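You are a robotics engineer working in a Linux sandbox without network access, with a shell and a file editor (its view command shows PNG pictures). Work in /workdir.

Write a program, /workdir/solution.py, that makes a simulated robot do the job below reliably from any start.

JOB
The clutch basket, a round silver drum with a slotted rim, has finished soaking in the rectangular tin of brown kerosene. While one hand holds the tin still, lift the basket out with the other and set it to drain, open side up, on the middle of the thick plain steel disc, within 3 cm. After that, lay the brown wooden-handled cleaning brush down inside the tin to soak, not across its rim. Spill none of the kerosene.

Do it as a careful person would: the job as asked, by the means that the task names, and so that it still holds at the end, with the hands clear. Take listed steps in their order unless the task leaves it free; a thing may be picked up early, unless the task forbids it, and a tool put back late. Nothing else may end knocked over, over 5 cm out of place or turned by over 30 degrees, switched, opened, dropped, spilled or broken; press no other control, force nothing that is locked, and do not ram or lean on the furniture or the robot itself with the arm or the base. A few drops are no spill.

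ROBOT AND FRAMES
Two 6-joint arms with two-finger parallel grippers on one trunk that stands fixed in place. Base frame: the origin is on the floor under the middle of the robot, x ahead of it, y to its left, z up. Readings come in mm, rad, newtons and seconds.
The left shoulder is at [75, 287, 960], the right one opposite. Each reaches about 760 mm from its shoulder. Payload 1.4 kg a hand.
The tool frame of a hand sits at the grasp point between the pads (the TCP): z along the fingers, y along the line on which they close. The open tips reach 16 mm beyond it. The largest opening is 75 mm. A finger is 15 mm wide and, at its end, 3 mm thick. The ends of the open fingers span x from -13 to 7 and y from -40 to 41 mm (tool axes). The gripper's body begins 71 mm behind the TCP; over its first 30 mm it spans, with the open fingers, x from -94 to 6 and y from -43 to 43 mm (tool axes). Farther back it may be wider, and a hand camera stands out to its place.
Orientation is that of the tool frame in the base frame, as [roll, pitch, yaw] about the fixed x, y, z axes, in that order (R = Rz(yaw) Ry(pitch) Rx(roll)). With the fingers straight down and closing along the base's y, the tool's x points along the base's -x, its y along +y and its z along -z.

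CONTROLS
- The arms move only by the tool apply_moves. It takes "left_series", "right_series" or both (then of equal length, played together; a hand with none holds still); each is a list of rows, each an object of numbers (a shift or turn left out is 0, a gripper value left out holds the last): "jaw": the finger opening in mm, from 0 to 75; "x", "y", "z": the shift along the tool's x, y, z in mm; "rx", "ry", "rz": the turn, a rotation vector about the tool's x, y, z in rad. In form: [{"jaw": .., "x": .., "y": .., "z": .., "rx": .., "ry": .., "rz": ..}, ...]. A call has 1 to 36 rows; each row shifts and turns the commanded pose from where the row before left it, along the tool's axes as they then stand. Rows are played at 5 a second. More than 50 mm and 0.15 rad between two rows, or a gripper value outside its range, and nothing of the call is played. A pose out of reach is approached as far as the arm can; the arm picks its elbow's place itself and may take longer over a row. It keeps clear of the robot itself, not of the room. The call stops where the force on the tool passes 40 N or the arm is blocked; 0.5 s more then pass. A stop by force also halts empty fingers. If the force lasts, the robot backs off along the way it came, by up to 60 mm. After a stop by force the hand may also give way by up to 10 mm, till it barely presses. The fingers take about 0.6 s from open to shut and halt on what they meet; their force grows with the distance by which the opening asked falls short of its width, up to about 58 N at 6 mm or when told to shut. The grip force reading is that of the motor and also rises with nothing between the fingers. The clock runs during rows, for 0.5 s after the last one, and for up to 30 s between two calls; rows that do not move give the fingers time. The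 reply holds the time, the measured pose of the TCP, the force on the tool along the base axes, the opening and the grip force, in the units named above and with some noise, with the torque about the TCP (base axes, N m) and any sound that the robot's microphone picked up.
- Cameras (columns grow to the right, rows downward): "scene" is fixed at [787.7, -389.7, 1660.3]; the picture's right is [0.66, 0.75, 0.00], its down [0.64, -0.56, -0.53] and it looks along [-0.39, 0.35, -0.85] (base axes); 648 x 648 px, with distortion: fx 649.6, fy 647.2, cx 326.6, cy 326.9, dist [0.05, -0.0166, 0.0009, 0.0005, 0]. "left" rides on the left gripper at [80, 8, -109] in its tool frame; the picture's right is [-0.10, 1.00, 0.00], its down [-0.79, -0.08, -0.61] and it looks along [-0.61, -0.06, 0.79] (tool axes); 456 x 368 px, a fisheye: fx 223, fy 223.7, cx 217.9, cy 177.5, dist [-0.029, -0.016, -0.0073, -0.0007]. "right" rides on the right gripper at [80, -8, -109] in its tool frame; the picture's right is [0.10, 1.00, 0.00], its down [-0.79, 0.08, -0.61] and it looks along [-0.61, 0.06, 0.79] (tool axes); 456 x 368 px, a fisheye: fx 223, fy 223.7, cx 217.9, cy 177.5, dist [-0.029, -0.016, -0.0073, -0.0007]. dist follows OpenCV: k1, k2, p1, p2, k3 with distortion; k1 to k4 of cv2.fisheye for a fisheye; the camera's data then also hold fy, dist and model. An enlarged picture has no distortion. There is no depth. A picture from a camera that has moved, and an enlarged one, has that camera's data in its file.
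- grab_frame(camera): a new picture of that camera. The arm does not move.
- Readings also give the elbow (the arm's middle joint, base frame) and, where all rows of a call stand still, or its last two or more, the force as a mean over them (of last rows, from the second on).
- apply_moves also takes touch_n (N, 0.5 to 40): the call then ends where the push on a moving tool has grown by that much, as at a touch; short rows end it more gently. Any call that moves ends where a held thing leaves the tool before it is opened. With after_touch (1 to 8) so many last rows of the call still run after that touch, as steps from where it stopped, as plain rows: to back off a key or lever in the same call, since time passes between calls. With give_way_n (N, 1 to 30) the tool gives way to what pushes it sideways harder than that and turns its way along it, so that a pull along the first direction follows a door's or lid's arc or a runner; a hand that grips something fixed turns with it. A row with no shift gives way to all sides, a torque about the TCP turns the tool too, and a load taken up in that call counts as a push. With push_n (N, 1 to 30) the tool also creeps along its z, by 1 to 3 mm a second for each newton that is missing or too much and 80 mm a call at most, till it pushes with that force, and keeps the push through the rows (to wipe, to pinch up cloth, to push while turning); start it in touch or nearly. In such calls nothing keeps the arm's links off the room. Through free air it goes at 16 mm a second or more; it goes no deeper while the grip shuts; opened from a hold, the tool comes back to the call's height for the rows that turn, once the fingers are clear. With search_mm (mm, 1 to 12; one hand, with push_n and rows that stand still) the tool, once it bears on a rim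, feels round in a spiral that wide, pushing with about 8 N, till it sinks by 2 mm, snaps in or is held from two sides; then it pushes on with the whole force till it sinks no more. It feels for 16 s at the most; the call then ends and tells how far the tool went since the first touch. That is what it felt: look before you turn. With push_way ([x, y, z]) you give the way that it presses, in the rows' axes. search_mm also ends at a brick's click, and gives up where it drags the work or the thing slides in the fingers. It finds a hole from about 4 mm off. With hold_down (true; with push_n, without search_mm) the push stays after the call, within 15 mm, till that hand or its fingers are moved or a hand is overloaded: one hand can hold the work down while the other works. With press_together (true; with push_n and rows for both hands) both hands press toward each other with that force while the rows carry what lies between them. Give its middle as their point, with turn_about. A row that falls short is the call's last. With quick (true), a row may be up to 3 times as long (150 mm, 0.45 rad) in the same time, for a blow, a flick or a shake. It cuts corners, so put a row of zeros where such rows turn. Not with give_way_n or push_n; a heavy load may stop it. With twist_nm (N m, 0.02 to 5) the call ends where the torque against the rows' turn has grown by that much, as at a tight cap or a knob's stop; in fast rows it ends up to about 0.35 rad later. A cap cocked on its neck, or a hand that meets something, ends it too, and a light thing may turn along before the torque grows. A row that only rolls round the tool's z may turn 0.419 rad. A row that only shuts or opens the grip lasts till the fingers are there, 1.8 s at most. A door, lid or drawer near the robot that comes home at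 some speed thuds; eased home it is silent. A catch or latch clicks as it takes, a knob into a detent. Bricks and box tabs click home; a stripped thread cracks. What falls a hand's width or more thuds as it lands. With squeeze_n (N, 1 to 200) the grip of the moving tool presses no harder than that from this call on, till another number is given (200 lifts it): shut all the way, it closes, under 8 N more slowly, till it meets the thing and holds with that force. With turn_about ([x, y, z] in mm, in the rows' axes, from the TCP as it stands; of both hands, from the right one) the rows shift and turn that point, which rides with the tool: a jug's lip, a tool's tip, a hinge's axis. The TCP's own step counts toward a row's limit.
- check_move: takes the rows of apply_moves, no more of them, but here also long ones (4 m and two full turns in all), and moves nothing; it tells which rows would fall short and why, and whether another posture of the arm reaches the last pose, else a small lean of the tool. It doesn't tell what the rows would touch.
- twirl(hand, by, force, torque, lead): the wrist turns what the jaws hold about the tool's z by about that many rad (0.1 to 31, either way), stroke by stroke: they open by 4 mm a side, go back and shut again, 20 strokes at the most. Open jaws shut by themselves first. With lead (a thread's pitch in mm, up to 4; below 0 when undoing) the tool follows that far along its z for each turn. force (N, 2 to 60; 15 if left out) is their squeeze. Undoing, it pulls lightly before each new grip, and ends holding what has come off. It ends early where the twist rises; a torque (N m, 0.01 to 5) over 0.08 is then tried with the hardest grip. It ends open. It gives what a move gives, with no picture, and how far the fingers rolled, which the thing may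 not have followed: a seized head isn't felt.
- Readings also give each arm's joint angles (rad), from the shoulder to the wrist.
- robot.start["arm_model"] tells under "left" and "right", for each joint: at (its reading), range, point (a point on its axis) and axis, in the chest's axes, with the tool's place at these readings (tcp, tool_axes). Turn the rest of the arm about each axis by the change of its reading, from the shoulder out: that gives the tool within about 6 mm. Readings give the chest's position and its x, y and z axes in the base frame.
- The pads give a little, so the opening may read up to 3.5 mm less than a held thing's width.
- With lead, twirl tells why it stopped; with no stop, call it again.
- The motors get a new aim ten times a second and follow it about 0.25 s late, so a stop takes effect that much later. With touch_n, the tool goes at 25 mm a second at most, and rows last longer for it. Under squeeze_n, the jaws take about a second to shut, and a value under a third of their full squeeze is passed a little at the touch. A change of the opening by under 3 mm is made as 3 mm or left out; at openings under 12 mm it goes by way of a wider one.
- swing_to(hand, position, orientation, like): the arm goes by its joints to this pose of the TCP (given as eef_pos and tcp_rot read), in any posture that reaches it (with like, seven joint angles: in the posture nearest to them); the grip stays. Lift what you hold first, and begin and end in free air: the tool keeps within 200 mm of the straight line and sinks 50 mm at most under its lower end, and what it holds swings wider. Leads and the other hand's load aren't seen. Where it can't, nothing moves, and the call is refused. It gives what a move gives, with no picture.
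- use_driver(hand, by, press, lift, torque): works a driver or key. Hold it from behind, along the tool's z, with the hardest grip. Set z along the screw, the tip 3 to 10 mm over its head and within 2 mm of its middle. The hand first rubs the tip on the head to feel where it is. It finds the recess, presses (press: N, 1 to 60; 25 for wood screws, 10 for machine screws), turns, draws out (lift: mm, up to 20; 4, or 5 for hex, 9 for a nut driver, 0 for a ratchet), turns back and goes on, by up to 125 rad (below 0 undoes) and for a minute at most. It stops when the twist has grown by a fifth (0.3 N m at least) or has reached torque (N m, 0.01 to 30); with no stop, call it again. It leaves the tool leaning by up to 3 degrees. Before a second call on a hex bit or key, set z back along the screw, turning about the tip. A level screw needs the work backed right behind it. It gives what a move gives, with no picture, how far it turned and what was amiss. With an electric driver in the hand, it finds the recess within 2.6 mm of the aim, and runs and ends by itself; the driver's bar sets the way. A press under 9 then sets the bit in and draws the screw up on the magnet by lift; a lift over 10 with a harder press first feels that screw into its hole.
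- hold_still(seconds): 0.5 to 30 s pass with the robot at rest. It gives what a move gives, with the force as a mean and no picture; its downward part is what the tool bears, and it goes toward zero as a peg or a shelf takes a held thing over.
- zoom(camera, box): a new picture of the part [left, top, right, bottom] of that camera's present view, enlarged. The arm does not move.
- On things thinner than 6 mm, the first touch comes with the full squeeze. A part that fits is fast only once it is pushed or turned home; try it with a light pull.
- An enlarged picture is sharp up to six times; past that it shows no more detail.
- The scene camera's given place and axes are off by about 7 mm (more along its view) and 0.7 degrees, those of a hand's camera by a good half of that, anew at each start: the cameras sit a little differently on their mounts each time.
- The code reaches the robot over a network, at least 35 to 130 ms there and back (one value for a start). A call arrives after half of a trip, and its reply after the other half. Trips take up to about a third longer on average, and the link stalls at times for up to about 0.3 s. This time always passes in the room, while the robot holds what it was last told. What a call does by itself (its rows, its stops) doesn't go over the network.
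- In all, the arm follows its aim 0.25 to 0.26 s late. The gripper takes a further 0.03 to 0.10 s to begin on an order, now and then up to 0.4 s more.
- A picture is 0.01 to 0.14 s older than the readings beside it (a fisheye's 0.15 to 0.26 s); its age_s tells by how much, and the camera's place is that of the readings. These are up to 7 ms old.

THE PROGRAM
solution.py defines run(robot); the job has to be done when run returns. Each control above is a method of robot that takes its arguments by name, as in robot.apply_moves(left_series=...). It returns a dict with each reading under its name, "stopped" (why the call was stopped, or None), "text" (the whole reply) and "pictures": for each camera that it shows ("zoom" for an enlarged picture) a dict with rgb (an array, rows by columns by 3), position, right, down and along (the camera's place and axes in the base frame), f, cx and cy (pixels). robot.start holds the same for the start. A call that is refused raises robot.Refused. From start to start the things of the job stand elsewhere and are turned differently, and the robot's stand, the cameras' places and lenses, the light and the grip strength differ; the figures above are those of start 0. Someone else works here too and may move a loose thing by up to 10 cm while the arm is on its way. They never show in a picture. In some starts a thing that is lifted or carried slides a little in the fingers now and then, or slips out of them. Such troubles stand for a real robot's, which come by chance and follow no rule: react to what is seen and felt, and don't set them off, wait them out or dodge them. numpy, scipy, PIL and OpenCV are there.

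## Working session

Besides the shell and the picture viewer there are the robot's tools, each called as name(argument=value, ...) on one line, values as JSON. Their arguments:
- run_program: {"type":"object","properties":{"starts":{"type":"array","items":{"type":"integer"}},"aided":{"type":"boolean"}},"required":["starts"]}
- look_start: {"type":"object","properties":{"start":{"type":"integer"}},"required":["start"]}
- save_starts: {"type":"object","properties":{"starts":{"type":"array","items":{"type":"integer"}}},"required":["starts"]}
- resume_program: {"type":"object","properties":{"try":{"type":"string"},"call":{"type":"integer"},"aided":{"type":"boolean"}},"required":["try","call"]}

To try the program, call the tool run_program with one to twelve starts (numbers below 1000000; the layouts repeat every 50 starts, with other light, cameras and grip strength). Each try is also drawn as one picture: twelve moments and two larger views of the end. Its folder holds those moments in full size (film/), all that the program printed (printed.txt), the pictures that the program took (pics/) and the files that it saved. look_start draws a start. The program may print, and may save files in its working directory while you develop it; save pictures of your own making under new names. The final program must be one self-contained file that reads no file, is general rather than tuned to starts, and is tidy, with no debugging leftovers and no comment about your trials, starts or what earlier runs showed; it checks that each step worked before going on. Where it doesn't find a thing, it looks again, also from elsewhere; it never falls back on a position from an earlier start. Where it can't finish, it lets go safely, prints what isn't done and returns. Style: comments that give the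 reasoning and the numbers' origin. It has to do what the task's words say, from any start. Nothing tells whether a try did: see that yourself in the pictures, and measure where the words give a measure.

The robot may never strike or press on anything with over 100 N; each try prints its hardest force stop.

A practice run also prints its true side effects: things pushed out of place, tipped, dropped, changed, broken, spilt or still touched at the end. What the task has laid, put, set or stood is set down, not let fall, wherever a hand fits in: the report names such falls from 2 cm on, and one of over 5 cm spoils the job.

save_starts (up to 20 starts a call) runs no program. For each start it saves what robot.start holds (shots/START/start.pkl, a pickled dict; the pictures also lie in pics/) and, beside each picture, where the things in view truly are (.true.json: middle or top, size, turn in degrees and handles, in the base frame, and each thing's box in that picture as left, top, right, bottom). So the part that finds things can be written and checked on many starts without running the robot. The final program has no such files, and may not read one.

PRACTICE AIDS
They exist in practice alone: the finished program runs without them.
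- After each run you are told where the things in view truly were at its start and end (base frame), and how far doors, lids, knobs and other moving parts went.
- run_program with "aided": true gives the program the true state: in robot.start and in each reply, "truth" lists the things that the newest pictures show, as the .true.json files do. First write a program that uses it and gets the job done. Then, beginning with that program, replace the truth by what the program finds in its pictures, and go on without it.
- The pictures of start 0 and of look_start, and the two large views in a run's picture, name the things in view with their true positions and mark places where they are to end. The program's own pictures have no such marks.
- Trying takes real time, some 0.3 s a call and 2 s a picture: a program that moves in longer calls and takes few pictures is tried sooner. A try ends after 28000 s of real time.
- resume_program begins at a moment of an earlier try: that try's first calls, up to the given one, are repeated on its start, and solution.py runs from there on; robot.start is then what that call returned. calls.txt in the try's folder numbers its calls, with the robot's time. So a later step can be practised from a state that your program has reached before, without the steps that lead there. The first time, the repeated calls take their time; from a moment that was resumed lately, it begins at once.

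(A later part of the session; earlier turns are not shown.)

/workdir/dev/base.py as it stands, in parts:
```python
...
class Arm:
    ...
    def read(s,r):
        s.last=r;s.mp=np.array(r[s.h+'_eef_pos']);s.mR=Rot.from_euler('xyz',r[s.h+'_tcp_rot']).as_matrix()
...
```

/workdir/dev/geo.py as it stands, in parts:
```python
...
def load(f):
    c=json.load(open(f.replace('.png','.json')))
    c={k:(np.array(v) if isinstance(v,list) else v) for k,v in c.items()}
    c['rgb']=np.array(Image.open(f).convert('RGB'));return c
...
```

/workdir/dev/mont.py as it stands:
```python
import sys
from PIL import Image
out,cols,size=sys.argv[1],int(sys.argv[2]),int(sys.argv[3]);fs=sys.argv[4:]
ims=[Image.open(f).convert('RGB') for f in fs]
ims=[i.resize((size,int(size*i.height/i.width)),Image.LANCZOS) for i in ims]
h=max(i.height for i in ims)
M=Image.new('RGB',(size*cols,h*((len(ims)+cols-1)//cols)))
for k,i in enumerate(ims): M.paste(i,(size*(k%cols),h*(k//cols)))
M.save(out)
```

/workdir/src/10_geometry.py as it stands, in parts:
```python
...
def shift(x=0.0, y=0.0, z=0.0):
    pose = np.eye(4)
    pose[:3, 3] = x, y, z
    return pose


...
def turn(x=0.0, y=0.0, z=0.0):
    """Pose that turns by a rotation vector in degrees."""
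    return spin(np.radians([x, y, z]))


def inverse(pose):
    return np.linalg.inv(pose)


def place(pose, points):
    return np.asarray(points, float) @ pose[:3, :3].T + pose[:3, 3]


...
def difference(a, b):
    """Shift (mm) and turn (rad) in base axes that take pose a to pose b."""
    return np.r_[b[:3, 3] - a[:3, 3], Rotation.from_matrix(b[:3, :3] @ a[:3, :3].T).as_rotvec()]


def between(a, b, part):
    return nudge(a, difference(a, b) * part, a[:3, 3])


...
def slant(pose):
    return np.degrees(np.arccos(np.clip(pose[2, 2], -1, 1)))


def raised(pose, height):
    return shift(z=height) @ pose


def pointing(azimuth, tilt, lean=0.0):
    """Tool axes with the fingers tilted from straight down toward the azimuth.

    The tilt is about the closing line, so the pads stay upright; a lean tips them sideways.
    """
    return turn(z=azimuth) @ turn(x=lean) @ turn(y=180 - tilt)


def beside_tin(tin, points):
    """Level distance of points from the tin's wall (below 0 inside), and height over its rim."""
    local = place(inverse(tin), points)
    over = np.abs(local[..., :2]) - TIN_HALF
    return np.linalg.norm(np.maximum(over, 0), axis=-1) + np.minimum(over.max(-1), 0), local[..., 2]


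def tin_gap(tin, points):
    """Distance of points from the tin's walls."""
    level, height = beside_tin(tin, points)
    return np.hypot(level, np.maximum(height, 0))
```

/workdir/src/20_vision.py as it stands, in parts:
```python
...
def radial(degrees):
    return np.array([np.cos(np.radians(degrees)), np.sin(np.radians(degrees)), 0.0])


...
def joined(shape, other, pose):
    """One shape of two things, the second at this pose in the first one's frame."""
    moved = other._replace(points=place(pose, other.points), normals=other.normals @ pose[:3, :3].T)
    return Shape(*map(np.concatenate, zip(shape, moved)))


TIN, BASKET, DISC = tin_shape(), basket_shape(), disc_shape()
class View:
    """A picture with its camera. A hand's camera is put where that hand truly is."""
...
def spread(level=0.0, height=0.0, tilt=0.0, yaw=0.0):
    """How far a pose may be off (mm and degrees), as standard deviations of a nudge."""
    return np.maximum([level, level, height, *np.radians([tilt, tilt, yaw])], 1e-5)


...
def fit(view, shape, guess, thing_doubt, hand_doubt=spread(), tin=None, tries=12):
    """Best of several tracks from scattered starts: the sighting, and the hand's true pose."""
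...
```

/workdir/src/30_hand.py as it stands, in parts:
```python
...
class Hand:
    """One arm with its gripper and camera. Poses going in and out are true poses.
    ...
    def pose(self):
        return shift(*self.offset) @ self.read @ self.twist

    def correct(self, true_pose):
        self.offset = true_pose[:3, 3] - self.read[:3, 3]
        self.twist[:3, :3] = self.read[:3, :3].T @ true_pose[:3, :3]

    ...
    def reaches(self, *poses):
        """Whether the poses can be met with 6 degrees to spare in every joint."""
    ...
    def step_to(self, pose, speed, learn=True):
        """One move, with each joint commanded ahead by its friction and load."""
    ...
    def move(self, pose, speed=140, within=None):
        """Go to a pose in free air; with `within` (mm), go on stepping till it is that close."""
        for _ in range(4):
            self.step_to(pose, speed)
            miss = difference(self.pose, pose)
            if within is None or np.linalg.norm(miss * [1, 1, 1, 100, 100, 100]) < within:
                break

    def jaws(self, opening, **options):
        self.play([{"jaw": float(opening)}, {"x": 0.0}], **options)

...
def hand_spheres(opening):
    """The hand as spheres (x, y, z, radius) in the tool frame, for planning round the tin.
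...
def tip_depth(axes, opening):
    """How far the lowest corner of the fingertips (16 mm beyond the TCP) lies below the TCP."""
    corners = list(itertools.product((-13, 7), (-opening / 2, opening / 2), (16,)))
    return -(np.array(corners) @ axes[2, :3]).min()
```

```bash
cd /workdir; cat > dev/plan2.py <<'E'
import sys,pickle,time,json
exec(''.join(open(f'src/{f}.py').read() for f in('10_geometry','20_vision','30_hand')))
np.set_printoptions(precision=1,suppress=True,linewidth=170)
class Rb: start=pickle.load(open('shots/0/start.pkl','rb'))
L,R=Hand(Rb,'left'),Hand(Rb,'right')
hard=np.array([(x,s*w,0) for x,w in BRUSH_PROFILE for s in(-1,1)]);soft=np.array([(114,36,0),(114,-36,0),(122,15,0),(122,-15,0)])
for az in range(-45,-85,-5):
    best=max((min(-beside_tin(np.eye(4),place(shift(dx,dy)@turn(z=az),hard))[0].max()-6,-beside_tin(np.eye(4),place(shift(dx,dy)@turn(z=az),soft))[0].max()),dx,dy) for dx in range(-30,20) for dy in range(-10,30))
    print(az,best)
for x,y in ((510,-30),(560,-30),(560,20),(610,-30),(610,20),(610,70)):
    tin=shift(x,y,835)
    for az in(-50,-58,-66,-74):
      o=[]
      for s in(-62,-45,-30,-15,0):
        for tilt in range(6,64,2):
            ax=pointing(az,tilt);br=shift(x,y,763)@turn(z=az)@shift(-14)
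            g=br@shift(s,0,tip_depth(ax,0))@pointing(0,tilt)
            if L.reaches(g,raised(g,90)):
                sp=hand_spheres(32);d=np.array([tin_gap(tin,place(raised(g,h),sp[:,:3]))-sp[:,3] for h in(0,15,30,45,60)]).min(0)
                o.append((s,tilt,round(d.min()),tuple(int(v) for v in sp[d.argmin(),:3])));break
      print(x,y,az,*o)
E
python3 dev/plan2.py
```

```text
-45 (np.float64(-3.0467170879758214), -18, 29)
-50 (np.float64(2.1900433513627178), -18, 28)
-55 (np.float64(7.8766662523650695), -18, 18)
-60 (np.float64(5.321815274538281), -9, 17)
-65 (np.float64(2.7666548551567303), 1, 16)
-70 (np.float64(0.7763338957835373), 11, 16)
-75 (np.float64(-1.0637162863724825), 19, 16)
-80 (np.float64(-2.26170764738454), 19, 16)
510 -30 -50 (-62, 8, 2, (6, -34, -46)) (-45, 12, 10, (6, -41, -67)) (-30, 16, 10, (80, 0, -109)) (-15, 18, 3, (80, 0, -109)) (0, 22, -5, (80, 0, -109))
510 -30 -58 (-62, 8, 10, (6, -34, -46)) (-45, 12, 13, (6, -41, -67)) (-30, 16, 14, (80, 0, -109)) (-15, 20, 3, (80, 0, -109)) (0, 22, -5, (80, 0, -109))
510 -30 -66 (-62, 10, 9, (6, 34, -46)) (-45, 14, 17, (6, 41, -67)) (-30, 18, 20, (6, -43, -71)) (-15, 20, 10, (80, 0, -109)) (0, 24, -3, (80, 0, -109))
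510 -30 -74 (-62, 12, 8, (6, 34, -46)) (-45, 16, 16, (6, 41, -67)) (-30, 20, 25, (6, 43, -71)) (-15, 22, 15, (80, 0, -109)) (0, 26, 3, (80, 0, -109))
560 -30 -50 (-62, 18, 2, (6, -34, -46)) (-45, 22, 7, (6, -41, -67)) (-30, 26, 4, (6, -41, -67)) (-15, 28, -6, (80, 0, -109)) (0, 32, -17, (80, 0, -109))
560 -30 -58 (-62, 20, 5, (6, 34, -46)) (-45, 24, 5, (6, -41, -67)) (-30, 26, 9, (6, -43, -71)) (-15, 30, 2, (80, 0, -109)) (0, 34, -7, (80, 0, -109))
560 -30 -66 (-62, 22, 1, (6, 34, -46)) (-45, 26, 4, (6, 41, -67)) (-30, 30, 11, (6, 43, -71)) (-15, 32, 14, (80, 0, -109)) (0, 36, 3, (80, 0, -109))
560 -30 -74 (-62, 26, 2, (6, 34, -46)) (-45, 30, 0, (6, 41, -67)) (-30, 32, 10, (6, 43, -71)) (-15, 36, 17, (6, 43, -86)) (0, 38, 11, (80, 0, -109))
560 20 -50 (-62, 12, 0, (6, -34, -46)) (-45, 16, 8, (6, -41, -67)) (-30, 20, 7, (80, 0, -109)) (-15, 24, -5, (80, 0, -109)) (0, 26, -14, (80, 0, -109))
560 20 -58 (-62, 14, 7, (6, -34, -46)) (-45, 18, 9, (6, -41, -67)) (-30, 22, 12, (80, 0, -109)) (-15, 24, 1, (80, 0, -109)) (0, 28, -11, (80, 0, -109))
560 20 -66 (-62, 16, 5, (6, 34, -46)) (-45, 20, 11, (6, 41, -67)) (-30, 24, 16, (6, -43, -71)) (-15, 26, 10, (80, 0, -109)) (0, 30, -1, (80, 0, -109))
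560 20 -74 (-62, 20, 2, (6, 34, -46)) (-45, 24, 7, (6, 41, -67)) (-30, 26, 17, (6, 43, -71)) (-15, 30, 20, (80, 0, -109)) (0, 32, 7, (80, 0, -109))
610 -30 -50 (-62, 28, 5, (6, 34, -46)) (-45, 32, 2, (6, 43, -71)) (-30, 36, 3, (6, -41, -67)) (-15, 40, 1, (6, -43, -71)) (0, 42, -11, (80, 0, -109))
610 -30 -58 (-62, 32, 1, (6, -34, -46)) (-45, 36, 4, (6, 41, -67)) (-30, 38, 0, (6, -43, -71)) (-15, 42, 5, (6, -43, -86)) (0, 46, -3, (40, 0, -122))
610 -30 -66 (-62, 36, 1, (6, -41, -67)) (-45, 40, 2, (6, -43, -71)) (-30, 42, 0, (6, 43, -71)) (-15, 46, 1, (6, 43, -86)) (0, 48, 7, (40, 0, -122))
610 -30 -74 (-62, 42, 4, (-14, 34, -46)) (-45, 46, 1, (6, -20, -71)) (-30, 48, 0, (6, 41, -67)) (-15, 52, 3, (6, 0, -101)) (0, 54, 2, (6, 43, -101))
610 20 -50 (-62, 24, 5, (6, -34, -46)) (-45, 28, 4, (6, -34, -46)) (-30, 32, 0, (6, -41, -67)) (-15, 34, -1, (80, 0, -109)) (0, 38, -13, (80, 0, -109))
610 20 -58 (-62, 26, 1, (6, 34, -46)) (-45, 30, 1, (6, 41, -67)) (-30, 34, 2, (6, -43, -71)) (-15, 36, 7, (80, 0, -109)) (0, 40, -4, (80, 0, -109))
610 20 -66 (-62, 32, 0, (6, -41, -67)) (-45, 34, 3, (6, 20, -71)) (-30, 38, 3, (6, 43, -71)) (-15, 40, 9, (6, 43, -86)) (0, 44, 4, (40, 0, -122))
610 20 -74 (-62, 38, 1, (6, -41, -67)) (-45, 42, 1, (6, 0, -71)) (-30, 44, 0, (6, 43, -71)) (-15, 46, 2, (6, 43, -86)) (0, 50, 4, (6, 43, -101))
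610 70 -50 (-62, 20, 3, (6, -34, -46)) (-45, 24, 6, (6, -34, -46)) (-30, 26, 4, (6, -41, -67)) (-15, 30, -5, (80, 0, -109)) (0, 34, -16, (80, 0, -109))
610 70 -58 (-62, 22, 3, (6, 34, -46)) (-45, 26, 3, (6, -41, -67)) (-30, 30, 6, (6, -43, -71)) (-15, 32, 4, (80, 0, -109)) (0, 36, -6, (80, 0, -109))
610 70 -66 (-62, 28, 3, (6, 34, -46)) (-45, 30, 1, (6, 41, -67)) (-30, 34, 7, (6, 43, -71)) (-15, 36, 15, (6, -43, -71)) (0, 40, 5, (80, 0, -109))
610 70 -74 (-62, 34, 1, (6, -43, -71)) (-45, 38, 2, (6, 0, -71)) (-30, 40, 3, (6, 43, -71)) (-15, 42, 7, (6, 43, -86)) (0, 46, 11, (40, 0, -122))
```

```bash
cd /workdir; cat > dev/build.sh <<'E'
#!/bin/bash
# usage: build.sh file...   (concatenates the library with the given files into solution.py)
cd /workdir; cat src/10_geometry.py src/20_vision.py src/30_hand.py "$@" > solution.py; python3 -m py_compile solution.py
E
chmod +x dev/build.sh; cat > dev/exp1.py <<'E'
np.set_printoptions(precision=1,suppress=True,linewidth=170)
LOG=open('log.txt','w')
def note(*a): print(*a,file=LOG,flush=True)
def run(robot):
    T={t['name'].split()[-1]:t for t in robot.start['truth']}
    tin=shift(*T['tin']['centre'][:2],835);basket=shift(*T['basket']['centre'][:2],807);disc=shift(*T['disc']['centre'][:2],786)
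    L,R=Hand(robot,'left'),Hand(robot,'right')
    both=joined(TIN,BASKET,inverse(tin)@basket)
    def view(h):
        r=robot.grab_frame(camera=h.name);view.truth={t['name'].split()[-1]:t for t in r['truth']}
        return View(r['pictures'][h.name],h)
    def cal(h,first=False):
        s,p=fit(view(h),both,tin,spread(),spread(10,6,3,3) if first else spread(3,3,1,1),tin=tin)
        note(h.name,'cal',f'{s.score:.2f} {s.seen:.2f}',difference(h.pose,p)*[1,1,1,57,57,57]);h.correct(p)
    def mv(h,p,**k):
        h.move(p,**k);note(h.name,'to',p[:3,3],'miss',difference(p,h.pose)*[1,1,1,57,57,57],'load',np.degrees(h.load),'open',h.opening)
    tilt=[t for t in range(10,50,2) if L.reaches(tin@shift(-20,105,60)@pointing(0,t))][0]
    g=tin@shift(-20,105.3,-10)@pointing(0,tilt)
    L.jaws(40);mv(L,raised(g,80));cal(L,True);mv(L,raised(g,35),within=2);cal(L);mv(L,g,speed=60,within=2);cal(L)
    L.jaws(0,squeeze_n=20);note('tin grip',L.opening,difference(g,L.pose));cal(L)
    ang=-105
    for tilt in range(26,64,2):
        ax=pointing(ang+90,tilt);g=basket@shift(*(radial(ang)*59.2))@shift(z=tip_depth(ax,0)-16)@ax
        if R.reaches(g,raised(g,100)):break
    note('tilt',tilt)
    R.jaws(30);mv(R,raised(g,100));cal(R,True);mv(R,raised(g,50),within=2);cal(R);mv(R,g,speed=60,within=2);cal(R)
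    free=R.load.copy()
    for d in (3,6,9,12,15):
        R.step_to(raised(g,-d),40,learn=False);note('press',d,difference(g,R.pose))
    R.load=free;R.step_to(raised(g,-3),40,learn=False);note('back',difference(g,R.pose))
    R.jaws(0,squeeze_n=200);note('grip',R.opening,difference(g,R.pose));cal(R)
    held=inverse(R.pose)@basket
    def inhand():
        v=view(R);s,_=fit(v,BASKET,R.pose@held,spread(4,6,5,3),tin=tin)
        note('  in hand',f'{s.score:.2f} {s.seen:.2f}',difference(R.pose@held,s.pose)*[1,1,1,57,57,57],s.pose[:3,3],round(slant(s.pose),1),view.truth.get('basket'))
    for h in (10,25,50,75,105):
        mv(R,shift(0,-min(h/4,12),h)@g,speed=60,within=3);inhand()
    robot.grab_frame(camera='scene')
    robot.hold_still(seconds=2)
    b=disc@turn(z=0)@shift(z=43)
    mv(R,between(R.pose,raised(b,85)@inverse(held),.6),within=3);inhand()
    mv(R,raised(b,60)@inverse(held),within=3);inhand()
    mv(R,raised(b,15)@inverse(held),speed=60,within=3);inhand()
    for d in (0,5,10,15):
        R.step_to(raised(b,-d)@inverse(held),40,learn=False);note('press',d,(R.pose@held)[:3,3])
    R.load=free;R.step_to(b@inverse(held),40,learn=False);note('free',(R.pose@held)[:3,3]);inhand()
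    R.jaws(30);note('open',(R.pose@held)[:3,3])
    mv(R,raised(R.pose,70));view(R)
    L.jaws(40);mv(L,raised(L.pose,60));view(L)
    mv(R,shift(300,-300,980)@pointing(0,0));robot.grab_frame(camera='scene')
    br=shift(*T['brush']['centre'][:2],760)@turn(z=T['brush']['yaw'])
    ax=pointing(0,26);g=br@shift(-30,0,tip_depth(ax,0)+1)@ax
    L.jaws(46);mv(L,raised(g,110));view(L);mv(L,raised(g,50),within=2);view(L);mv(L,g,speed=60,within=2);view(L)
    free=L.load.copy()
    for d in (3,6,9,12):
        L.step_to(raised(g,-d),40,learn=False);note('press',d,difference(g,L.pose))
    L.load=free;L.step_to(g,40,learn=False)
    L.jaws(0,squeeze_n=40);note('grip',L.opening,difference(g,L.pose));view(L)
    held=inverse(L.pose)@br
    mv(L,raised(g,30),within=3);view(L);note(view.truth.get('brush'))
    mv(L,raised(g,100));view(L)
    p=tin@shift(-15,18,-72)@turn(z=-57)@inverse(held)
    mv(L,raised(p,100),within=3);view(L);note(view.truth.get('brush'));robot.grab_frame(camera='scene')
    mv(L,raised(p,10),speed=60,within=3);view(L);note(view.truth.get('brush'))
    for d in (0,4,8,12):
        L.step_to(raised(p,-d),40,learn=False);note('press',d,difference(p,L.pose))
    view(L);note(view.truth.get('brush'))
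    L.jaws(34);mv(L,raised(L.pose,100),speed=80);view(L);note(view.truth.get('brush'))
    mv(L,shift(300,300,980)@pointing(0,0));robot.grab_frame(camera='scene')
E
dev/build.sh dev/exp1.py
```

```text
(no output)
```

run_program(starts=[17], aided=true)

```text
start 17: the program crashed; ended at 42 s after 39 calls; force stops 0; side effects: wash tin is still touched; picture: runs/006_start17/film.png
truly, at the start (base frame, mm): clutch basket middle [560.0, 20.0, 785.0], turned -90.0 degrees; kerosene wash tin middle [560.0, 20.0, 797.0], turned -90.0 degrees; steel anvil disc middle [622.0, -260.0, 773.0], turned -130.0 degrees; cleaning brush middle [460.0, 300.0, 767.0], turned 2.0 degrees
truly, at the end (base frame, mm): clutch basket middle [552.0, 12.0, 785.0], turned -89.0 degrees; kerosene wash tin middle [560.0, 20.0, 797.0], turned -90.0 degrees; steel anvil disc middle [622.0, -260.0, 773.0], turned -130.0 degrees; cleaning brush middle [460.0, 300.0, 767.0], turned 2.0 degrees; gear shift shaft middle [739.0, -143.0, 766.0], turned -90.0 degrees; cylinder head middle [967.0, 143.0, 806.0], turned -93.0 degrees; crankshaft middle [982.0, -24.0, 883.0], turned -90.0 degrees; main bearing ring middle [982.0, -24.0, 886.0], turned to 0.0 degrees (shut 0.0, open 360.0); lower bearing ring middle [982.0, -24.0, 816.0], turned to 0.0 degrees (shut 0.0, open 360.0); flywheel rotor middle [982.0, -24.0, 786.0], turned -90.0 degrees; connecting rod middle [991.0, -61.0, 851.0], turned to 0.0 degrees (shut 0.0, open 360.0)
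truly, parts that move: main bearing ring turns from 0 (shut) to 360 (open) degrees: 0 at the start, 0 to 0 on the way, 0 at the end; connecting rod turns from 0 (shut) to 360 (open) degrees: 0 at the start, 0 to 0 on the way, 0 at the end; lower bearing ring turns from 0 (shut) to 360 (open) degrees: 0 at the start, 0 to 0 on the way, 0 at the end
Traceback (most recent call last):
  File "solution.py", line 531, in run
    mv(R,shift(0,-min(h/4,12),h)@g,speed=60,within=3);inhand()
    ~~^^^^^^^^^^^^^^^^^^^^^^^^^^^^^^^^^^^^^^^^^^^^^^^
  File "solution.py", line 510, in mv
    h.move(p,**k);note(h.name,'to',p[:3,3],'miss',difference(p,h.pose)*[1,1,1,57,57,57],'load',np.degrees(h.load),'open',h.opening)
    ~~~~~~^^^^^^^
  File "solution.py", line 453, in move
    self.step_to(pose, speed)
    ~~~~~~~~~~~~^^^^^^^^^^^^^
  File "solution.py", line 444, in step_to
    self.drive(self.forward(aim)[0], speed)
    ~~~~~~~~~~^^^^^^^^^^^^^^^^^^^^^^^^^^^^^
  File "solution.py", line 432, in drive
    self.play(rows[first:first + 36])
    ~~~~~~~~~^^^^^^^^^^^^^^^^^^^^^^^^
  File "solution.py", line 416, in play
    raise Interrupted(reply["stopped"])
<run_path>.Interrupted: stopped in row 3 (right hand): the held thing left the tool; the commanded pose is now the measured one
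```

```bash
cd /workdir; cat runs/006_start17/log.txt | cut -c1-260; ls runs/006_start17/pics/*.png; tail -8 runs/006_start17/calls.txt
```

```text
left to [540.  125.3 905. ] miss [-2.6  0.2  1.5  0.   0.5  0. ] load [-0.   0.   0.  -0.2  0.1 -0.1] open 40.0
left cal 0.68 0.70 [-5.  -0.4 -0.8 -0.6 -1.9 -1.6]
left to [540.  125.3 860. ] miss [ 0.2 -0.7 -0.5 -0.  -0.  -0. ] load [-0.   0.8 -1.4  0.7  0.2  0.2] open 40.0
left cal 0.67 0.54 [ 0.6  4.   0.5 -0.5  0.1 -0.2]
left to [540.  125.3 825. ] miss [-0.3  0.6 -2.2  0.1  0.2  0.1] load [ 0.2 -0.1  0.2 -0.3  0.3  0.3] open 40.0
left cal 0.64 0.47 [ 1.9 -0.4  0.1  0.3  0.2  0.3]
tin grip 3.9 [ 2.  -1.1 -0.5 -0.   0.   0. ]
left cal 0.78 0.41 [ 0.7 -0.5 -0.2 -0.2  0.3  0. ]
tilt 32
right to [544.7 -37.2 908.3] miss [-1.2  1.2  1.   0.2  0.   0. ] load [-0.1  0.2 -0.1 -0.1  0.1  0. ] open 30.2
right cal 0.56 0.85 [-2.   3.5 -3.   1.4 -1.9 -1.3]
right to [544.7 -37.2 858.3] miss [ 1.2  1.   2.9  0.5 -0.4  0. ] load [-0.1 -0.6  0.9 -0.7 -0.2  0. ] open 30.2
right cal 0.60 0.52 [ 1.3 -0.2  0.8 -0.1  0.4 -0.1]
right to [544.7 -37.2 808.3] miss [-0.3  1.  -0.8 -0.   0.2  0.1] load [-0.1  0.  -0.1 -0.2 -0.1  0. ] open 30.2
right cal 0.58 0.39 [ 0.7 -2.3  1.9 -0.3  0.4 -0.4]
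press 3 [ 0.6 -0.6 -4.2 -0.   0.   0. ]
press 6 [ 1.1 -1.1 -7.1  0.  -0.  -0. ]
press 9 [-0.1 -1.4 -8.4 -0.   0.  -0. ]
press 12 [ 2.3 -0.  -8.9  0.  -0.  -0. ]
press 15 [  2.   -0.1 -10.5   0.   -0.   -0. ]
back [ 1.9 -0.5 -2.7 -0.   0.  -0. ]
grip 5.2 [ 1.7  0.5 -2.7  0.  -0.   0. ]
right cal 0.41 0.30 [ 0.2  0.3 -0.4  0.   0.1 -0.1]
right to [544.7 -39.7 818.3] miss [-5.6 -3.6 -3.2 -1.1  1.3  0.4] load [-0.  -2.7 -0.5 -1.7  0.   0.5] open 5.2
  in hand 0.76 0.38 [ 0.5 -0.5  1.2 -0.4  0.  -0.4] [552.6  12.7 816.6] 2.1 {'name': 'clutch basket', 'centre': [551.0, 12.0, 793.0], 'size': [134.0, 134.0, 43.0], 'yaw': -90.0, 'tilt': 2, 'foot_top_z': [768.0, 817.0]}
runs/006_start17/pics/000_left.png
runs/006_start17/pics/000_right.png
runs/006_start17/pics/000_scene.png
runs/006_start17/pics/003_left.png
runs/006_start17/pics/007_left.png
runs/006_start17/pics/013_left.png
runs/006_start17/pics/015_left.png
runs/006_start17/pics/019_right.png
runs/006_start17/pics/025_right.png
runs/006_start17/pics/030_right.png
runs/006_start17/pics/039_right.png
runs/006_start17/pics/045_right.png
32 35.8 s apply_moves
33 35.9 s grab_frame
34 37.1 s apply_moves
35 38.3 s apply_moves
36 39.3 s apply_moves
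37 40.2 s apply_moves
38 40.3 s grab_frame
39 42.0 s apply_moves
```

```bash
cd /workdir; P=runs/006_start17; ls $P/film; python3 dev/mont.py dev/a.png 3 560 $P/pics/015_left.png $P/pics/025_right.png $P/pics/045_right.png $(ls $P/film/* | tail -3)
```

```text
00_0s.png
01_5s.png
02_5s.png
03_11s.png
04_16s.png
05_22s.png
06_22s.png
07_27s.png
08_32s.png
09_37s.png
10_37s.png
11_42s.png
```

View /workdir/dev/a.png

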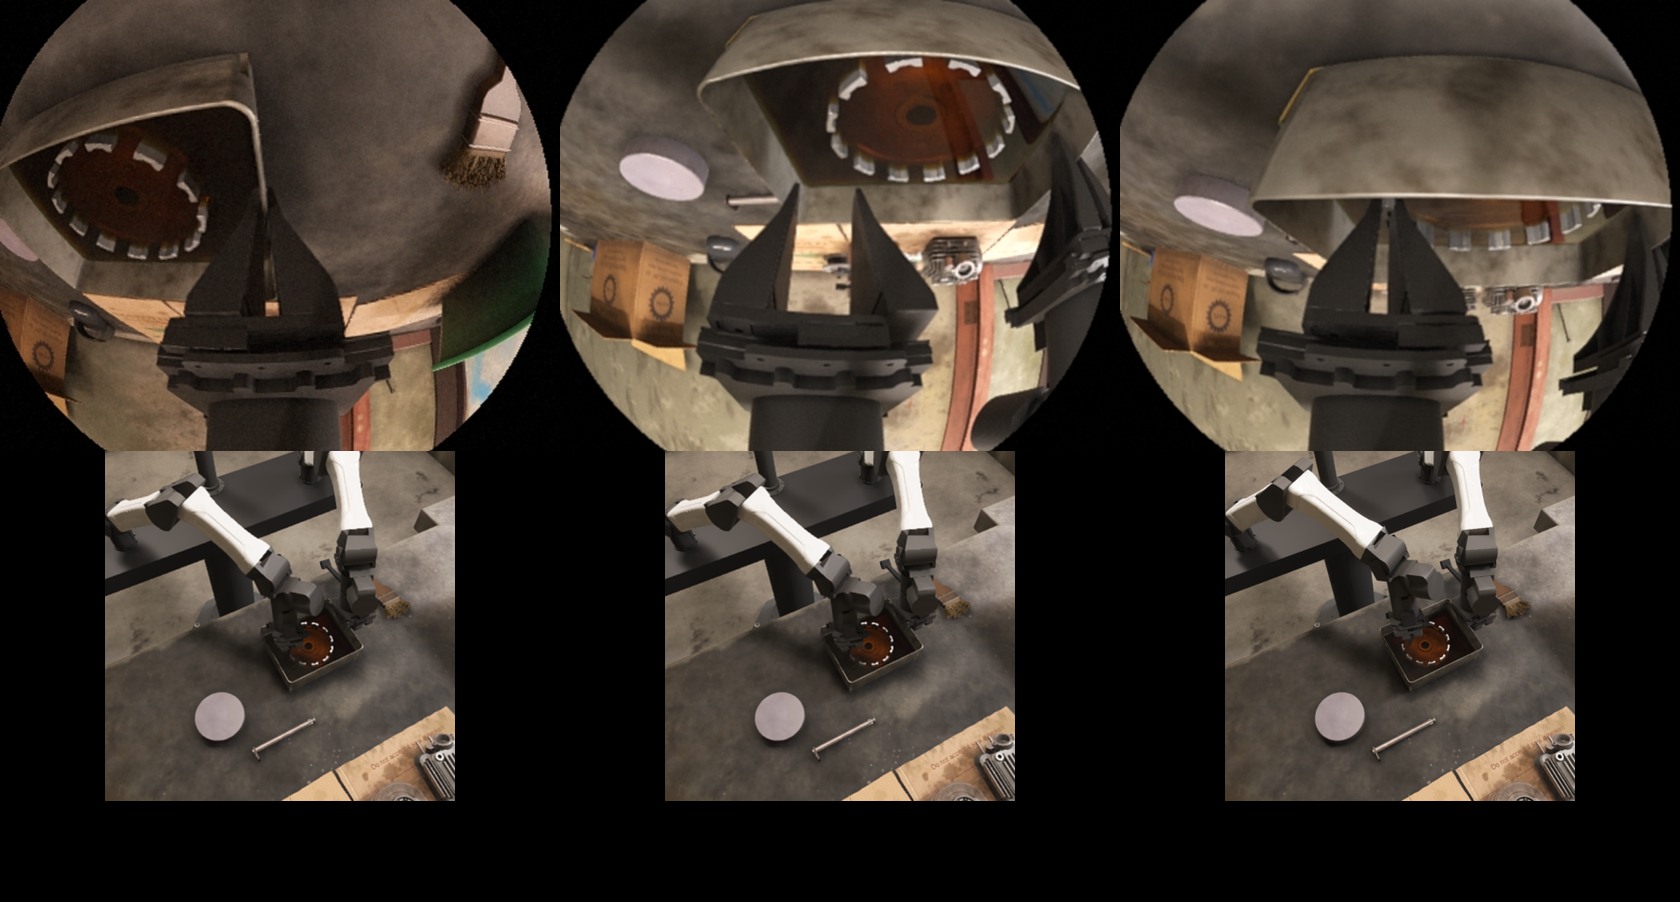

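```bash
cd /workdir; sed -i 's/tip_depth(ax,0)-16/tip_depth(ax,0)-21/; s/for d in (3,6,9,12,15):/for d in (3,6,9):/; s/R.step_to(raised(g,-3),40,learn=False)/R.step_to(raised(g,-1),40,learn=False)/' dev/exp1.py; dev/build.sh dev/exp1.py
```

```text
(no output)
```

run_program(starts=[4,9,17], aided=true)

```text
start 4: the program ran to its end; ended at 110 s after 110 calls; force stops 0; side effects: none; picture: runs/007_start4/film.png
truly, at the start (base frame, mm): clutch basket middle [510.0, 70.0, 785.0], turned -90.0 degrees; kerosene wash tin middle [510.0, 70.0, 797.0], turned -90.0 degrees; steel anvil disc middle [364.0, -166.0, 773.0], turned -16.0 degrees; cleaning brush middle [504.0, 306.0, 767.0], turned -6.0 degrees; gear shift shaft middle [689.0, -92.0, 766.0], turned -90.0 degrees
truly, at the end (base frame, mm): clutch basket middle [368.0, -168.0, 808.0], turned -91.0 degrees; kerosene wash tin middle [509.0, 70.0, 797.0], turned -90.0 degrees; steel anvil disc middle [364.0, -166.0, 773.0], turned -16.0 degrees; cleaning brush middle [493.0, 88.0, 780.0], turned -56.0 degrees
truly, parts that move: main bearing ring turns from 0 (shut) to 360 (open) degrees: 0 at the start, 0 to 0 on the way, 0 at the end; lower bearing ring turns from 0 (shut) to 360 (open) degrees: 0 at the start, 0 to 0 on the way, 0 at the end; connecting rod turns from 0 (shut) to 360 (open) degrees: 0 at the start, 0 to 0 on the way, 0 at the end

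start 9: the program ran to its end; ended at 114 s after 111 calls; force stops 0; side effects: none; picture: runs/007_start9/film.png
truly, at the start (base frame, mm): clutch basket middle [560.0, -30.0, 785.0], turned -90.0 degrees; kerosene wash tin middle [560.0, -30.0, 797.0], turned -90.0 degrees; steel anvil disc middle [569.0, -414.0, 773.0], turned -135.0 degrees; cleaning brush middle [590.0, 191.0, 767.0], turned 1.0 degrees
truly, at the end (base frame, mm): clutch basket middle [572.0, -419.0, 808.0], turned -90.0 degrees; kerosene wash tin middle [561.0, -30.0, 797.0], turned -90.0 degrees; steel anvil disc middle [569.0, -414.0, 773.0], turned -135.0 degrees
truly, parts that move: main bearing ring turns from 0 (shut) to 360 (open) degrees: 0 at the start, 0 to 0 on the way, 0 at the end

start 17: the program crashed; ended at 93 s after 91 calls; force stops 0; side effects: cleaning brush was let fall 3 cm into its place; picture: runs/007_start17/film.png
truly, at the start (base frame, mm): clutch basket middle [560.0, 20.0, 785.0], turned -90.0 degrees; kerosene wash tin middle [560.0, 20.0, 797.0], turned -90.0 degrees; steel anvil disc middle [622.0, -260.0, 773.0], turned -130.0 degrees; cleaning brush middle [460.0, 300.0, 767.0], turned 2.0 degrees
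truly, at the end (base frame, mm): clutch basket middle [624.0, -259.0, 808.0], turned -90.0 degrees; kerosene wash tin middle [560.0, 20.0, 797.0], turned -90.0 degrees; steel anvil disc middle [622.0, -260.0, 773.0], turned -130.0 degrees; cleaning brush middle [449.0, 301.0, 767.0], turned 0.0 degrees
truly, parts that move: main bearing ring turns from 0 (shut) to 360 (open) degrees: 0 at the start, 0 to 0 on the way, 0 at the end; connecting rod turns from 0 (shut) to 360 (open) degrees: 0 at the start, 0 to 0 on the way, 0 at the end
Traceback (most recent call last):
  File "solution.py", line 555, in run
    mv(L,raised(g,100));view(L)
    ~~^^^^^^^^^^^^^^^^^
  File "solution.py", line 510, in mv
    h.move(p,**k);note(h.name,'to',p[:3,3],'miss',difference(p,h.pose)*[1,1,1,57,57,57],'load',np.degrees(h.load),'open',h.opening)
    ~~~~~~^^^^^^^
  File "solution.py", line 453, in move
    self.step_to(pose, speed)
    ~~~~~~~~~~~~^^^^^^^^^^^^^
  File "solution.py", line 444, in step_to
    self.drive(self.forward(aim)[0], speed)
    ~~~~~~~~~~^^^^^^^^^^^^^^^^^^^^^^^^^^^^^
  File "solution.py", line 432, in drive
    self.play(rows[first:first + 36])
    ~~~~~~~~~^^^^^^^^^^^^^^^^^^^^^^^^
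  File "solution.py", line 416, in play
    raise Interrupted(reply["stopped"])
<run_path>.Interrupted: stopped in row 4 (left hand): the held thing left the tool; the commanded pose is now the measured one
```

```bash
cd /workdir; f(){ sed -E "s/'name': '[a-z ]*', //; s/'size': \[[0-9., ]*\], //; s/load \[[^]]*\]//" $1 | cut -c1-200; }; f runs/007_start4/log.txt | tail -n +15;  echo; f runs/007_start9/log.txt | tail -n 20; echo; f runs/007_start17/log.txt | tail -n 9
```

```text
right cal 0.59 0.39 [ 0.7 -1.   1.  -0.4  0.7  0. ]
press 3 [ 0.5 -1.3 -2.9 -0.   0.   0. ]
press 6 [ 0.5 -0.9 -7.9  0.  -0.   0. ]
press 9 [ 0.2 -0.6 -7.1 -0.  -0.   0. ]
back [ 0.9  0.1 -0.6  0.   0.   0. ]
grip 5.4 [ 1.4  1.9 -0.2  0.  -0.   0. ]
right cal 0.53 0.21 [-0.4  1.1 -0.3  0.2  0.2  0.1]
right to [494.7  10.3 813.4] miss [-4.9 -4.8 -2.8 -1.2  1.3  0.2]  open 5.4
  in hand 0.77 0.38 [ 0.4 -0.6 -0.3 -1.   0.4  0. ] [504.5  59.2 812.3] 3.3 {'centre': [502.0, 59.0, 789.0], 'yaw': -90.0, 'tilt': 3, 'foot_top_z': [763.0, 815.0]}
right to [494.7   6.6 828.4] miss [-0.2 -2.3  1.3 -0.2  0.1 -0.2]  open 5.4
  in hand 0.62 0.70 [ 0.6 -0.4 -1.1 -0.6 -0.  -0.1] [509.7  58.1 831.8] 1.4 {'centre': [507.0, 58.0, 809.0], 'yaw': -91.0, 'tilt': 2, 'foot_top_z': [785.0, 834.0]}
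right to [494.7   0.8 853.4] miss [-0.4  0.1  1.4  0.1 -0.   0. ]  open 5.4
  in hand 0.48 0.70 [ 0.4 -0.9 -1.5 -0.8  0.1 -0.2] [509.2  54.2 856.9] 1.4 {'centre': [506.0, 54.0, 833.0], 'yaw': -90.0, 'tilt': 2, 'foot_top_z': [809.0, 857.0]}
right to [494.7   0.8 878.4] miss [-1.5 -1.1  0.2  0.1 -0.   0. ]  open 5.4
  in hand 0.49 0.70 [ 0.7 -0.3 -1.7 -0.7  0.3 -0.1] [508.4  53.6 880.5] 1.2 {'centre': [505.0, 54.0, 857.0], 'yaw': -90.0, 'tilt': 2, 'foot_top_z': [834.0, 881.0]}
right to [494.7   0.8 908.4] miss [ 0.4 -0.   1.5  0.   0.1 -0. ]  open 5.4
  in hand 0.43 0.69 [ 1.2  0.4 -2.  -0.4 -0.   0.3] [510.8  55.3 911.4] 1.0 {'centre': [507.0, 55.0, 889.0], 'yaw': -90.0, 'tilt': 2, 'foot_top_z': [866.0, 913.0]}
right to [ 407.9 -131.8  909.9] miss [ 1.1 -1.4  0.4 -0.5  0.  -0.2]  open 5.4
  in hand 0.46 0.70 [ 1.  -0.2 -1.5 -0.6 -0.5 -0.1] [424.6 -79.2 912.2] 1.4 {'centre': [422.0, -80.0, 891.0], 'yaw': -91.0, 'tilt': 2, 'foot_top_z': [866.0, 915.0]}
right to [ 349.7 -220.2  884.9] miss [ 0.6 -0.3 -0.9  0.  -0.4 -0.1]  open 5.4
  in hand 0.38 0.68 [-0.3 -0.6 -0.4 -1.7 -0.2  0.1] [ 364.4 -166.9  887.8] 1.8 {'centre': [363.0, -169.0, 866.0], 'yaw': -91.0, 'tilt': 1, 'foot_top_z': [843.0, 889.0]}
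right to [ 349.7 -220.2  839.9] miss [-1.   0.3 -1.3  0.1  0.4  0.1]  open 5.4
  in hand 0.51 0.70 [ 0.5  0.8  0.7 -3.5  0.  -0.7] [ 363.4 -164.9  843.4] 3.5 {'centre': [362.0, -168.0, 820.0], 'yaw': -91.0, 'tilt': 1, 'foot_top_z': [796.0, 844.0]}
press 0 [ 367.3 -165.9  830.4]
press 5 [ 368.8 -164.1  829.7]
press 10 [ 369.9 -164.1  829.1]
press 15 [ 375.  -163.3  829.3]
free [ 368.1 -166.5  829.8]
  in hand 0.56 0.69 [ 0.9 -0.4 -1.1 -0.   1.2 -0.4] [ 369.  -166.9  828.7] 0.2 {'centre': [368.0, -168.0, 809.0], 'yaw': -91.0, 'tilt': 1, 'foot_top_z': [786.0, 831.0]}
open [ 364.4 -167.2  828.6]
right to [ 349.8 -221.4  894.9] miss [-1.  -0.1  1.1  0.1 -0.3  0.1]  open 30.3
left to [492.5 174.8 881.3] miss [-1.2  1.8 -3.5  0.1  0.4  0.1]  open 40.2
right to [ 300. -300.  980.] miss [-0.9  0.9  1.2 -0.2 -0.1 -0.1]  open 30.3
left to [474.2 309.1 888.4] miss [ 1.6  1.9  1.1  0.1 -0.3  0.2]  open 46.2
left to [474.2 309.1 828.4] miss [ 1.   0.3  0.5 -0.1 -0.2 -0.1]  open 46.2
left to [474.2 309.1 778.4] miss [ 0.3  0.3  1.2  0.  -0.2 -0. ]  open 46.2
press 3 [ 0.4 -0.1 -1.5  0.  -0.  -0. ]
press 6 [ 0.4  0.  -1.7  0.  -0.  -0. ]
press 9 [ 0.4  0.8 -2.1 -0.  -0.  -0. ]
press 12 [ 0.4  0.6 -2.4  0.  -0.  -0. ]
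grip 20.4 [-0.1 -0.7 -0.3 -0.   0.  -0. ]
left to [474.2 309.1 808.4] miss [-0.8  0.6  0.9  0.2  0.1  0. ]  open 20.4
{'centre': [503.0, 305.0, 798.0], 'yaw': -5.0, 'tilt': 1, 'foot_top_z': [788.0, 809.0]}
left to [474.2 309.1 878.4] miss [-2.5 -0.1 -0.5 -0.   0.3  0. ]  open 20.4
left to [478.1 112.8 881.2] miss [-0.1 -0.1 -1.9 -0.   0.3 -0. ]  open 20.4
{'centre': [495.0, 90.0, 868.0], 'yaw': -56.0, 'tilt': 1, 'foot_top_z': [858.0, 878.0]}
left to [478.1 112.8 791.2] miss [-0.4 -0.7  2.6 -0.1 -0.2 -0.2]  open 20.7
{'centre': [495.0, 90.0, 784.0], 'yaw': -56.0, 'tilt': 1, 'foot_top_z': [773.0, 794.0]}
press 0 [-0.5 -0.6  1.2 -0.   0.  -0. ]
press 4 [-0.6 -0.6  0.3 -0.   0.  -0. ]
press 8 [-0.3 -0.1 -0.1 -0.   0.  -0. ]
press 12 [-0.5 -1.  -0.2 -0.   0.  -0. ]
{'centre': [495.0, 89.0, 772.0], 'yaw': -56.0, 'tilt': 1, 'foot_top_z': [761.0, 782.0]}
left to [478.7 112.3 882.4] miss [ 0.7 -0.3 -2.6 -0.   0.3 -0. ]  open 33.6
{'centre': [494.0, 88.0, 780.0], 'yaw': -57.0, 'tilt': 7, 'foot_top_z': [761.0, 799.0]}
left to [300. 300. 980.] miss [ 2.1 -1.8  2.7 -0.5 -1.  -0.4]  open 33.6

press 3 [ 0.  -0.7 -0.1  0.  -0.  -0. ]
press 6 [ 0.3  0.7 -0.4  0.  -0.   0. ]
press 9 [ 0.2 -0.  -0.3  0.  -0.   0. ]
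press 12 [ 0.3  0.5 -0.5  0.  -0.   0. ]
grip 20.4 [ 0.9 -0.1  1.6  0.  -0.   0. ]
left to [560.  190.5 808.4] miss [ 1.2 -0.6  1.3  0.1  0.  -0. ]  open 20.4
{'centre': [590.0, 188.0, 796.0], 'yaw': 2.0, 'tilt': 1, 'foot_top_z': [786.0, 805.0]}
left to [560.  190.5 878.4] miss [ 2.5 -0.3  4.1 -0.3 -0.4 -0.1]  open 20.4
left to [529.   12.3 883. ] miss [ 0.6  0.6 -0.7  0.3  0.1  0.2]  open 20.4
{'centre': [549.0, -11.0, 869.0], 'yaw': -56.0, 'tilt': 2, 'foot_top_z': [858.0, 881.0]}
left to [529.   12.3 793. ] miss [-0.  -0.5  0.5 -0.1 -0.  -0.3]  open 20.5
{'centre': [547.0, -12.0, 781.0], 'yaw': -57.0, 'tilt': 3, 'foot_top_z': [769.0, 794.0]}
press 0 [ 0.3 -0.4  2.8 -0.  -0.  -0. ]
press 4 [ 0.4 -0.2  2.5 -0.  -0.  -0. ]
press 8 [ 0.5 -0.3  2.1 -0.  -0.  -0. ]
press 12 [ 0.6 -0.5  1.6 -0.  -0.  -0. ]
{'centre': [547.0, -13.0, 773.0], 'yaw': -57.0, 'tilt': 2, 'foot_top_z': [761.0, 785.0]}
left to [533.2   9.9 882.3] miss [ 4.7 -2.3 -1.9 -0.4 -0.8  0.2]  open 33.5
{'centre': [547.0, -12.0, 781.0], 'yaw': -57.0, 'tilt': 6, 'foot_top_z': [763.0, 799.0]}
left to [300. 300. 980.] miss [ 0.9 -0.6  1.1  0.1 -0.7  0. ]  open 33.5

left to [430.  299.  828.4] miss [-0.2  0.1  1.8 -0.1  0.1  0.2]  open 45.5
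left to [430.  299.  778.4] miss [-0.6  0.  -0.9 -0.  -0.   0.2]  open 45.5
press 3 [-0.3 -0.3 -4.1 -0.  -0.  -0. ]
press 6 [ 1.8 -0.1 -5.3 -0.  -0.   0. ]
press 9 [ 2.  -0.2 -6.4 -0.  -0.  -0. ]
press 12 [ 2.1 -0.1 -6.5 -0.  -0.  -0. ]
grip 20.0 [-0.9  0.4 -0.1 -0.   0.   0. ]
left to [430.  299.  808.4] miss [-0.3 -0.2 -0.6  0.   0.1  0. ]  open 20.0
{'centre': [460.0, 299.0, 797.0], 'yaw': 3.0, 'tilt': 1, 'foot_top_z': [787.0, 807.0]}
```

View /workdir/runs/007_start4/film.png

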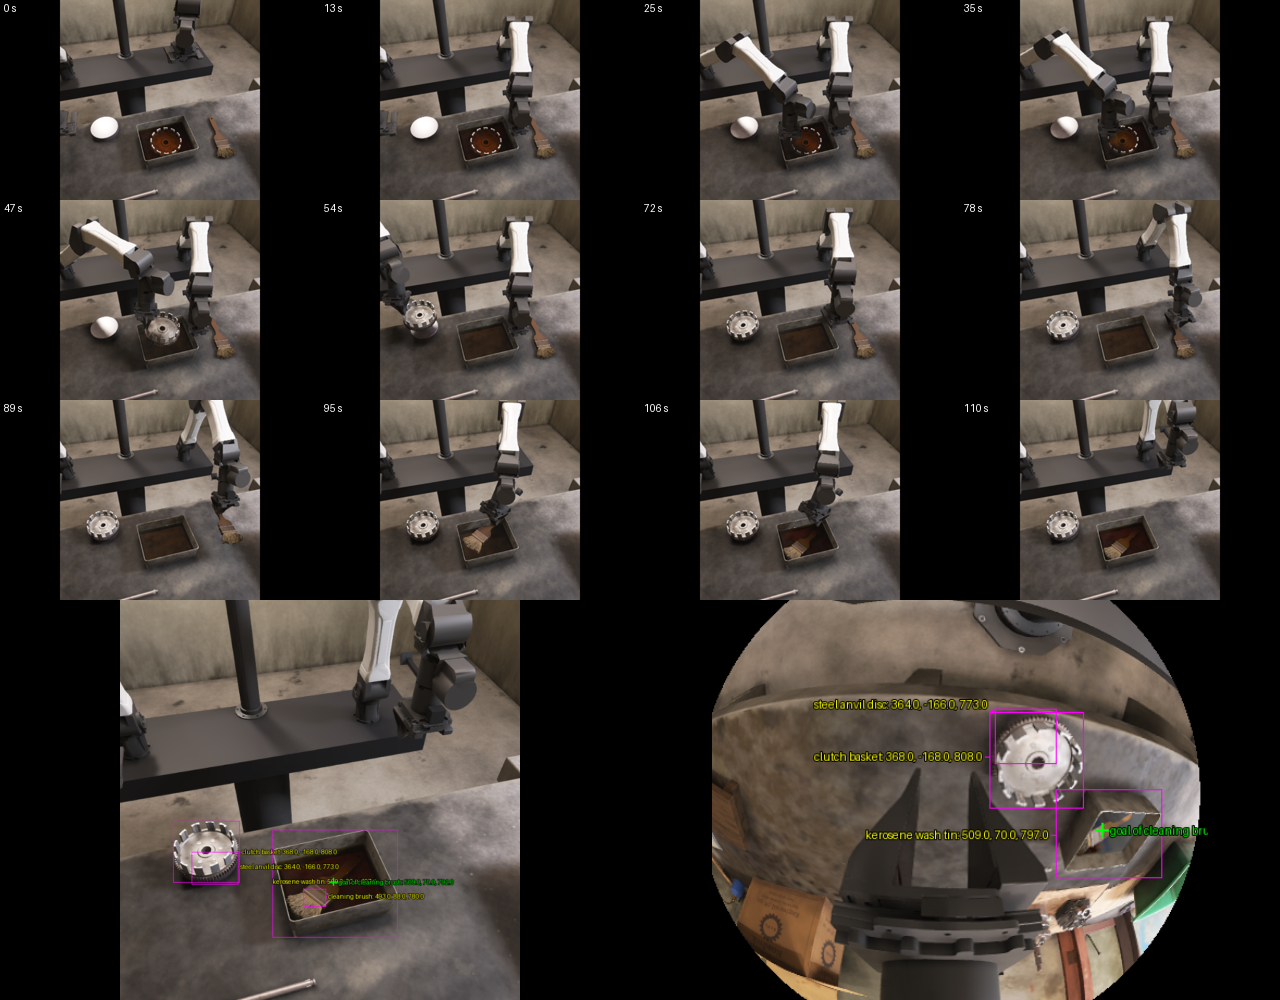

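```bash
cd /workdir; P=runs/007_start9/pics; ls $P/*.png | xargs -n1 basename | tr '\n' ' '; L=($(ls $P/*left.png | tail -10)); R=($(ls $P/*right.png | tail -5)); python3 - ${R[@]:0:3} ${R[4]} ${L[@]:1:4} ${L[@]:6:4} <<'E'
import sys,numpy as np
from PIL import Image
ims=[np.array(Image.open(f).convert('RGB'))[:270] for f in sys.argv[1:]]
Image.fromarray(np.vstack([np.hstack(ims[k:k+4]) for k in(0,4,8)])).save('dev/a.png')
E
```

```text
000_left.png 000_right.png 000_scene.png 003_left.png 009_left.png 013_left.png 015_left.png 019_right.png 023_right.png 029_right.png 036_right.png 041_right.png 046_right.png 049_right.png 052_right.png 054_right.png 055_scene.png 062_right.png 066_right.png 068_right.png 075_right.png 079_right.png 082_left.png 085_scene.png 088_left.png 093_left.png 095_left.png 104_left.png 107_left.png 109_left.png 114_left.png 115_scene.png 118_left.png 124_left.png 128_left.png 130_scene.png 
```

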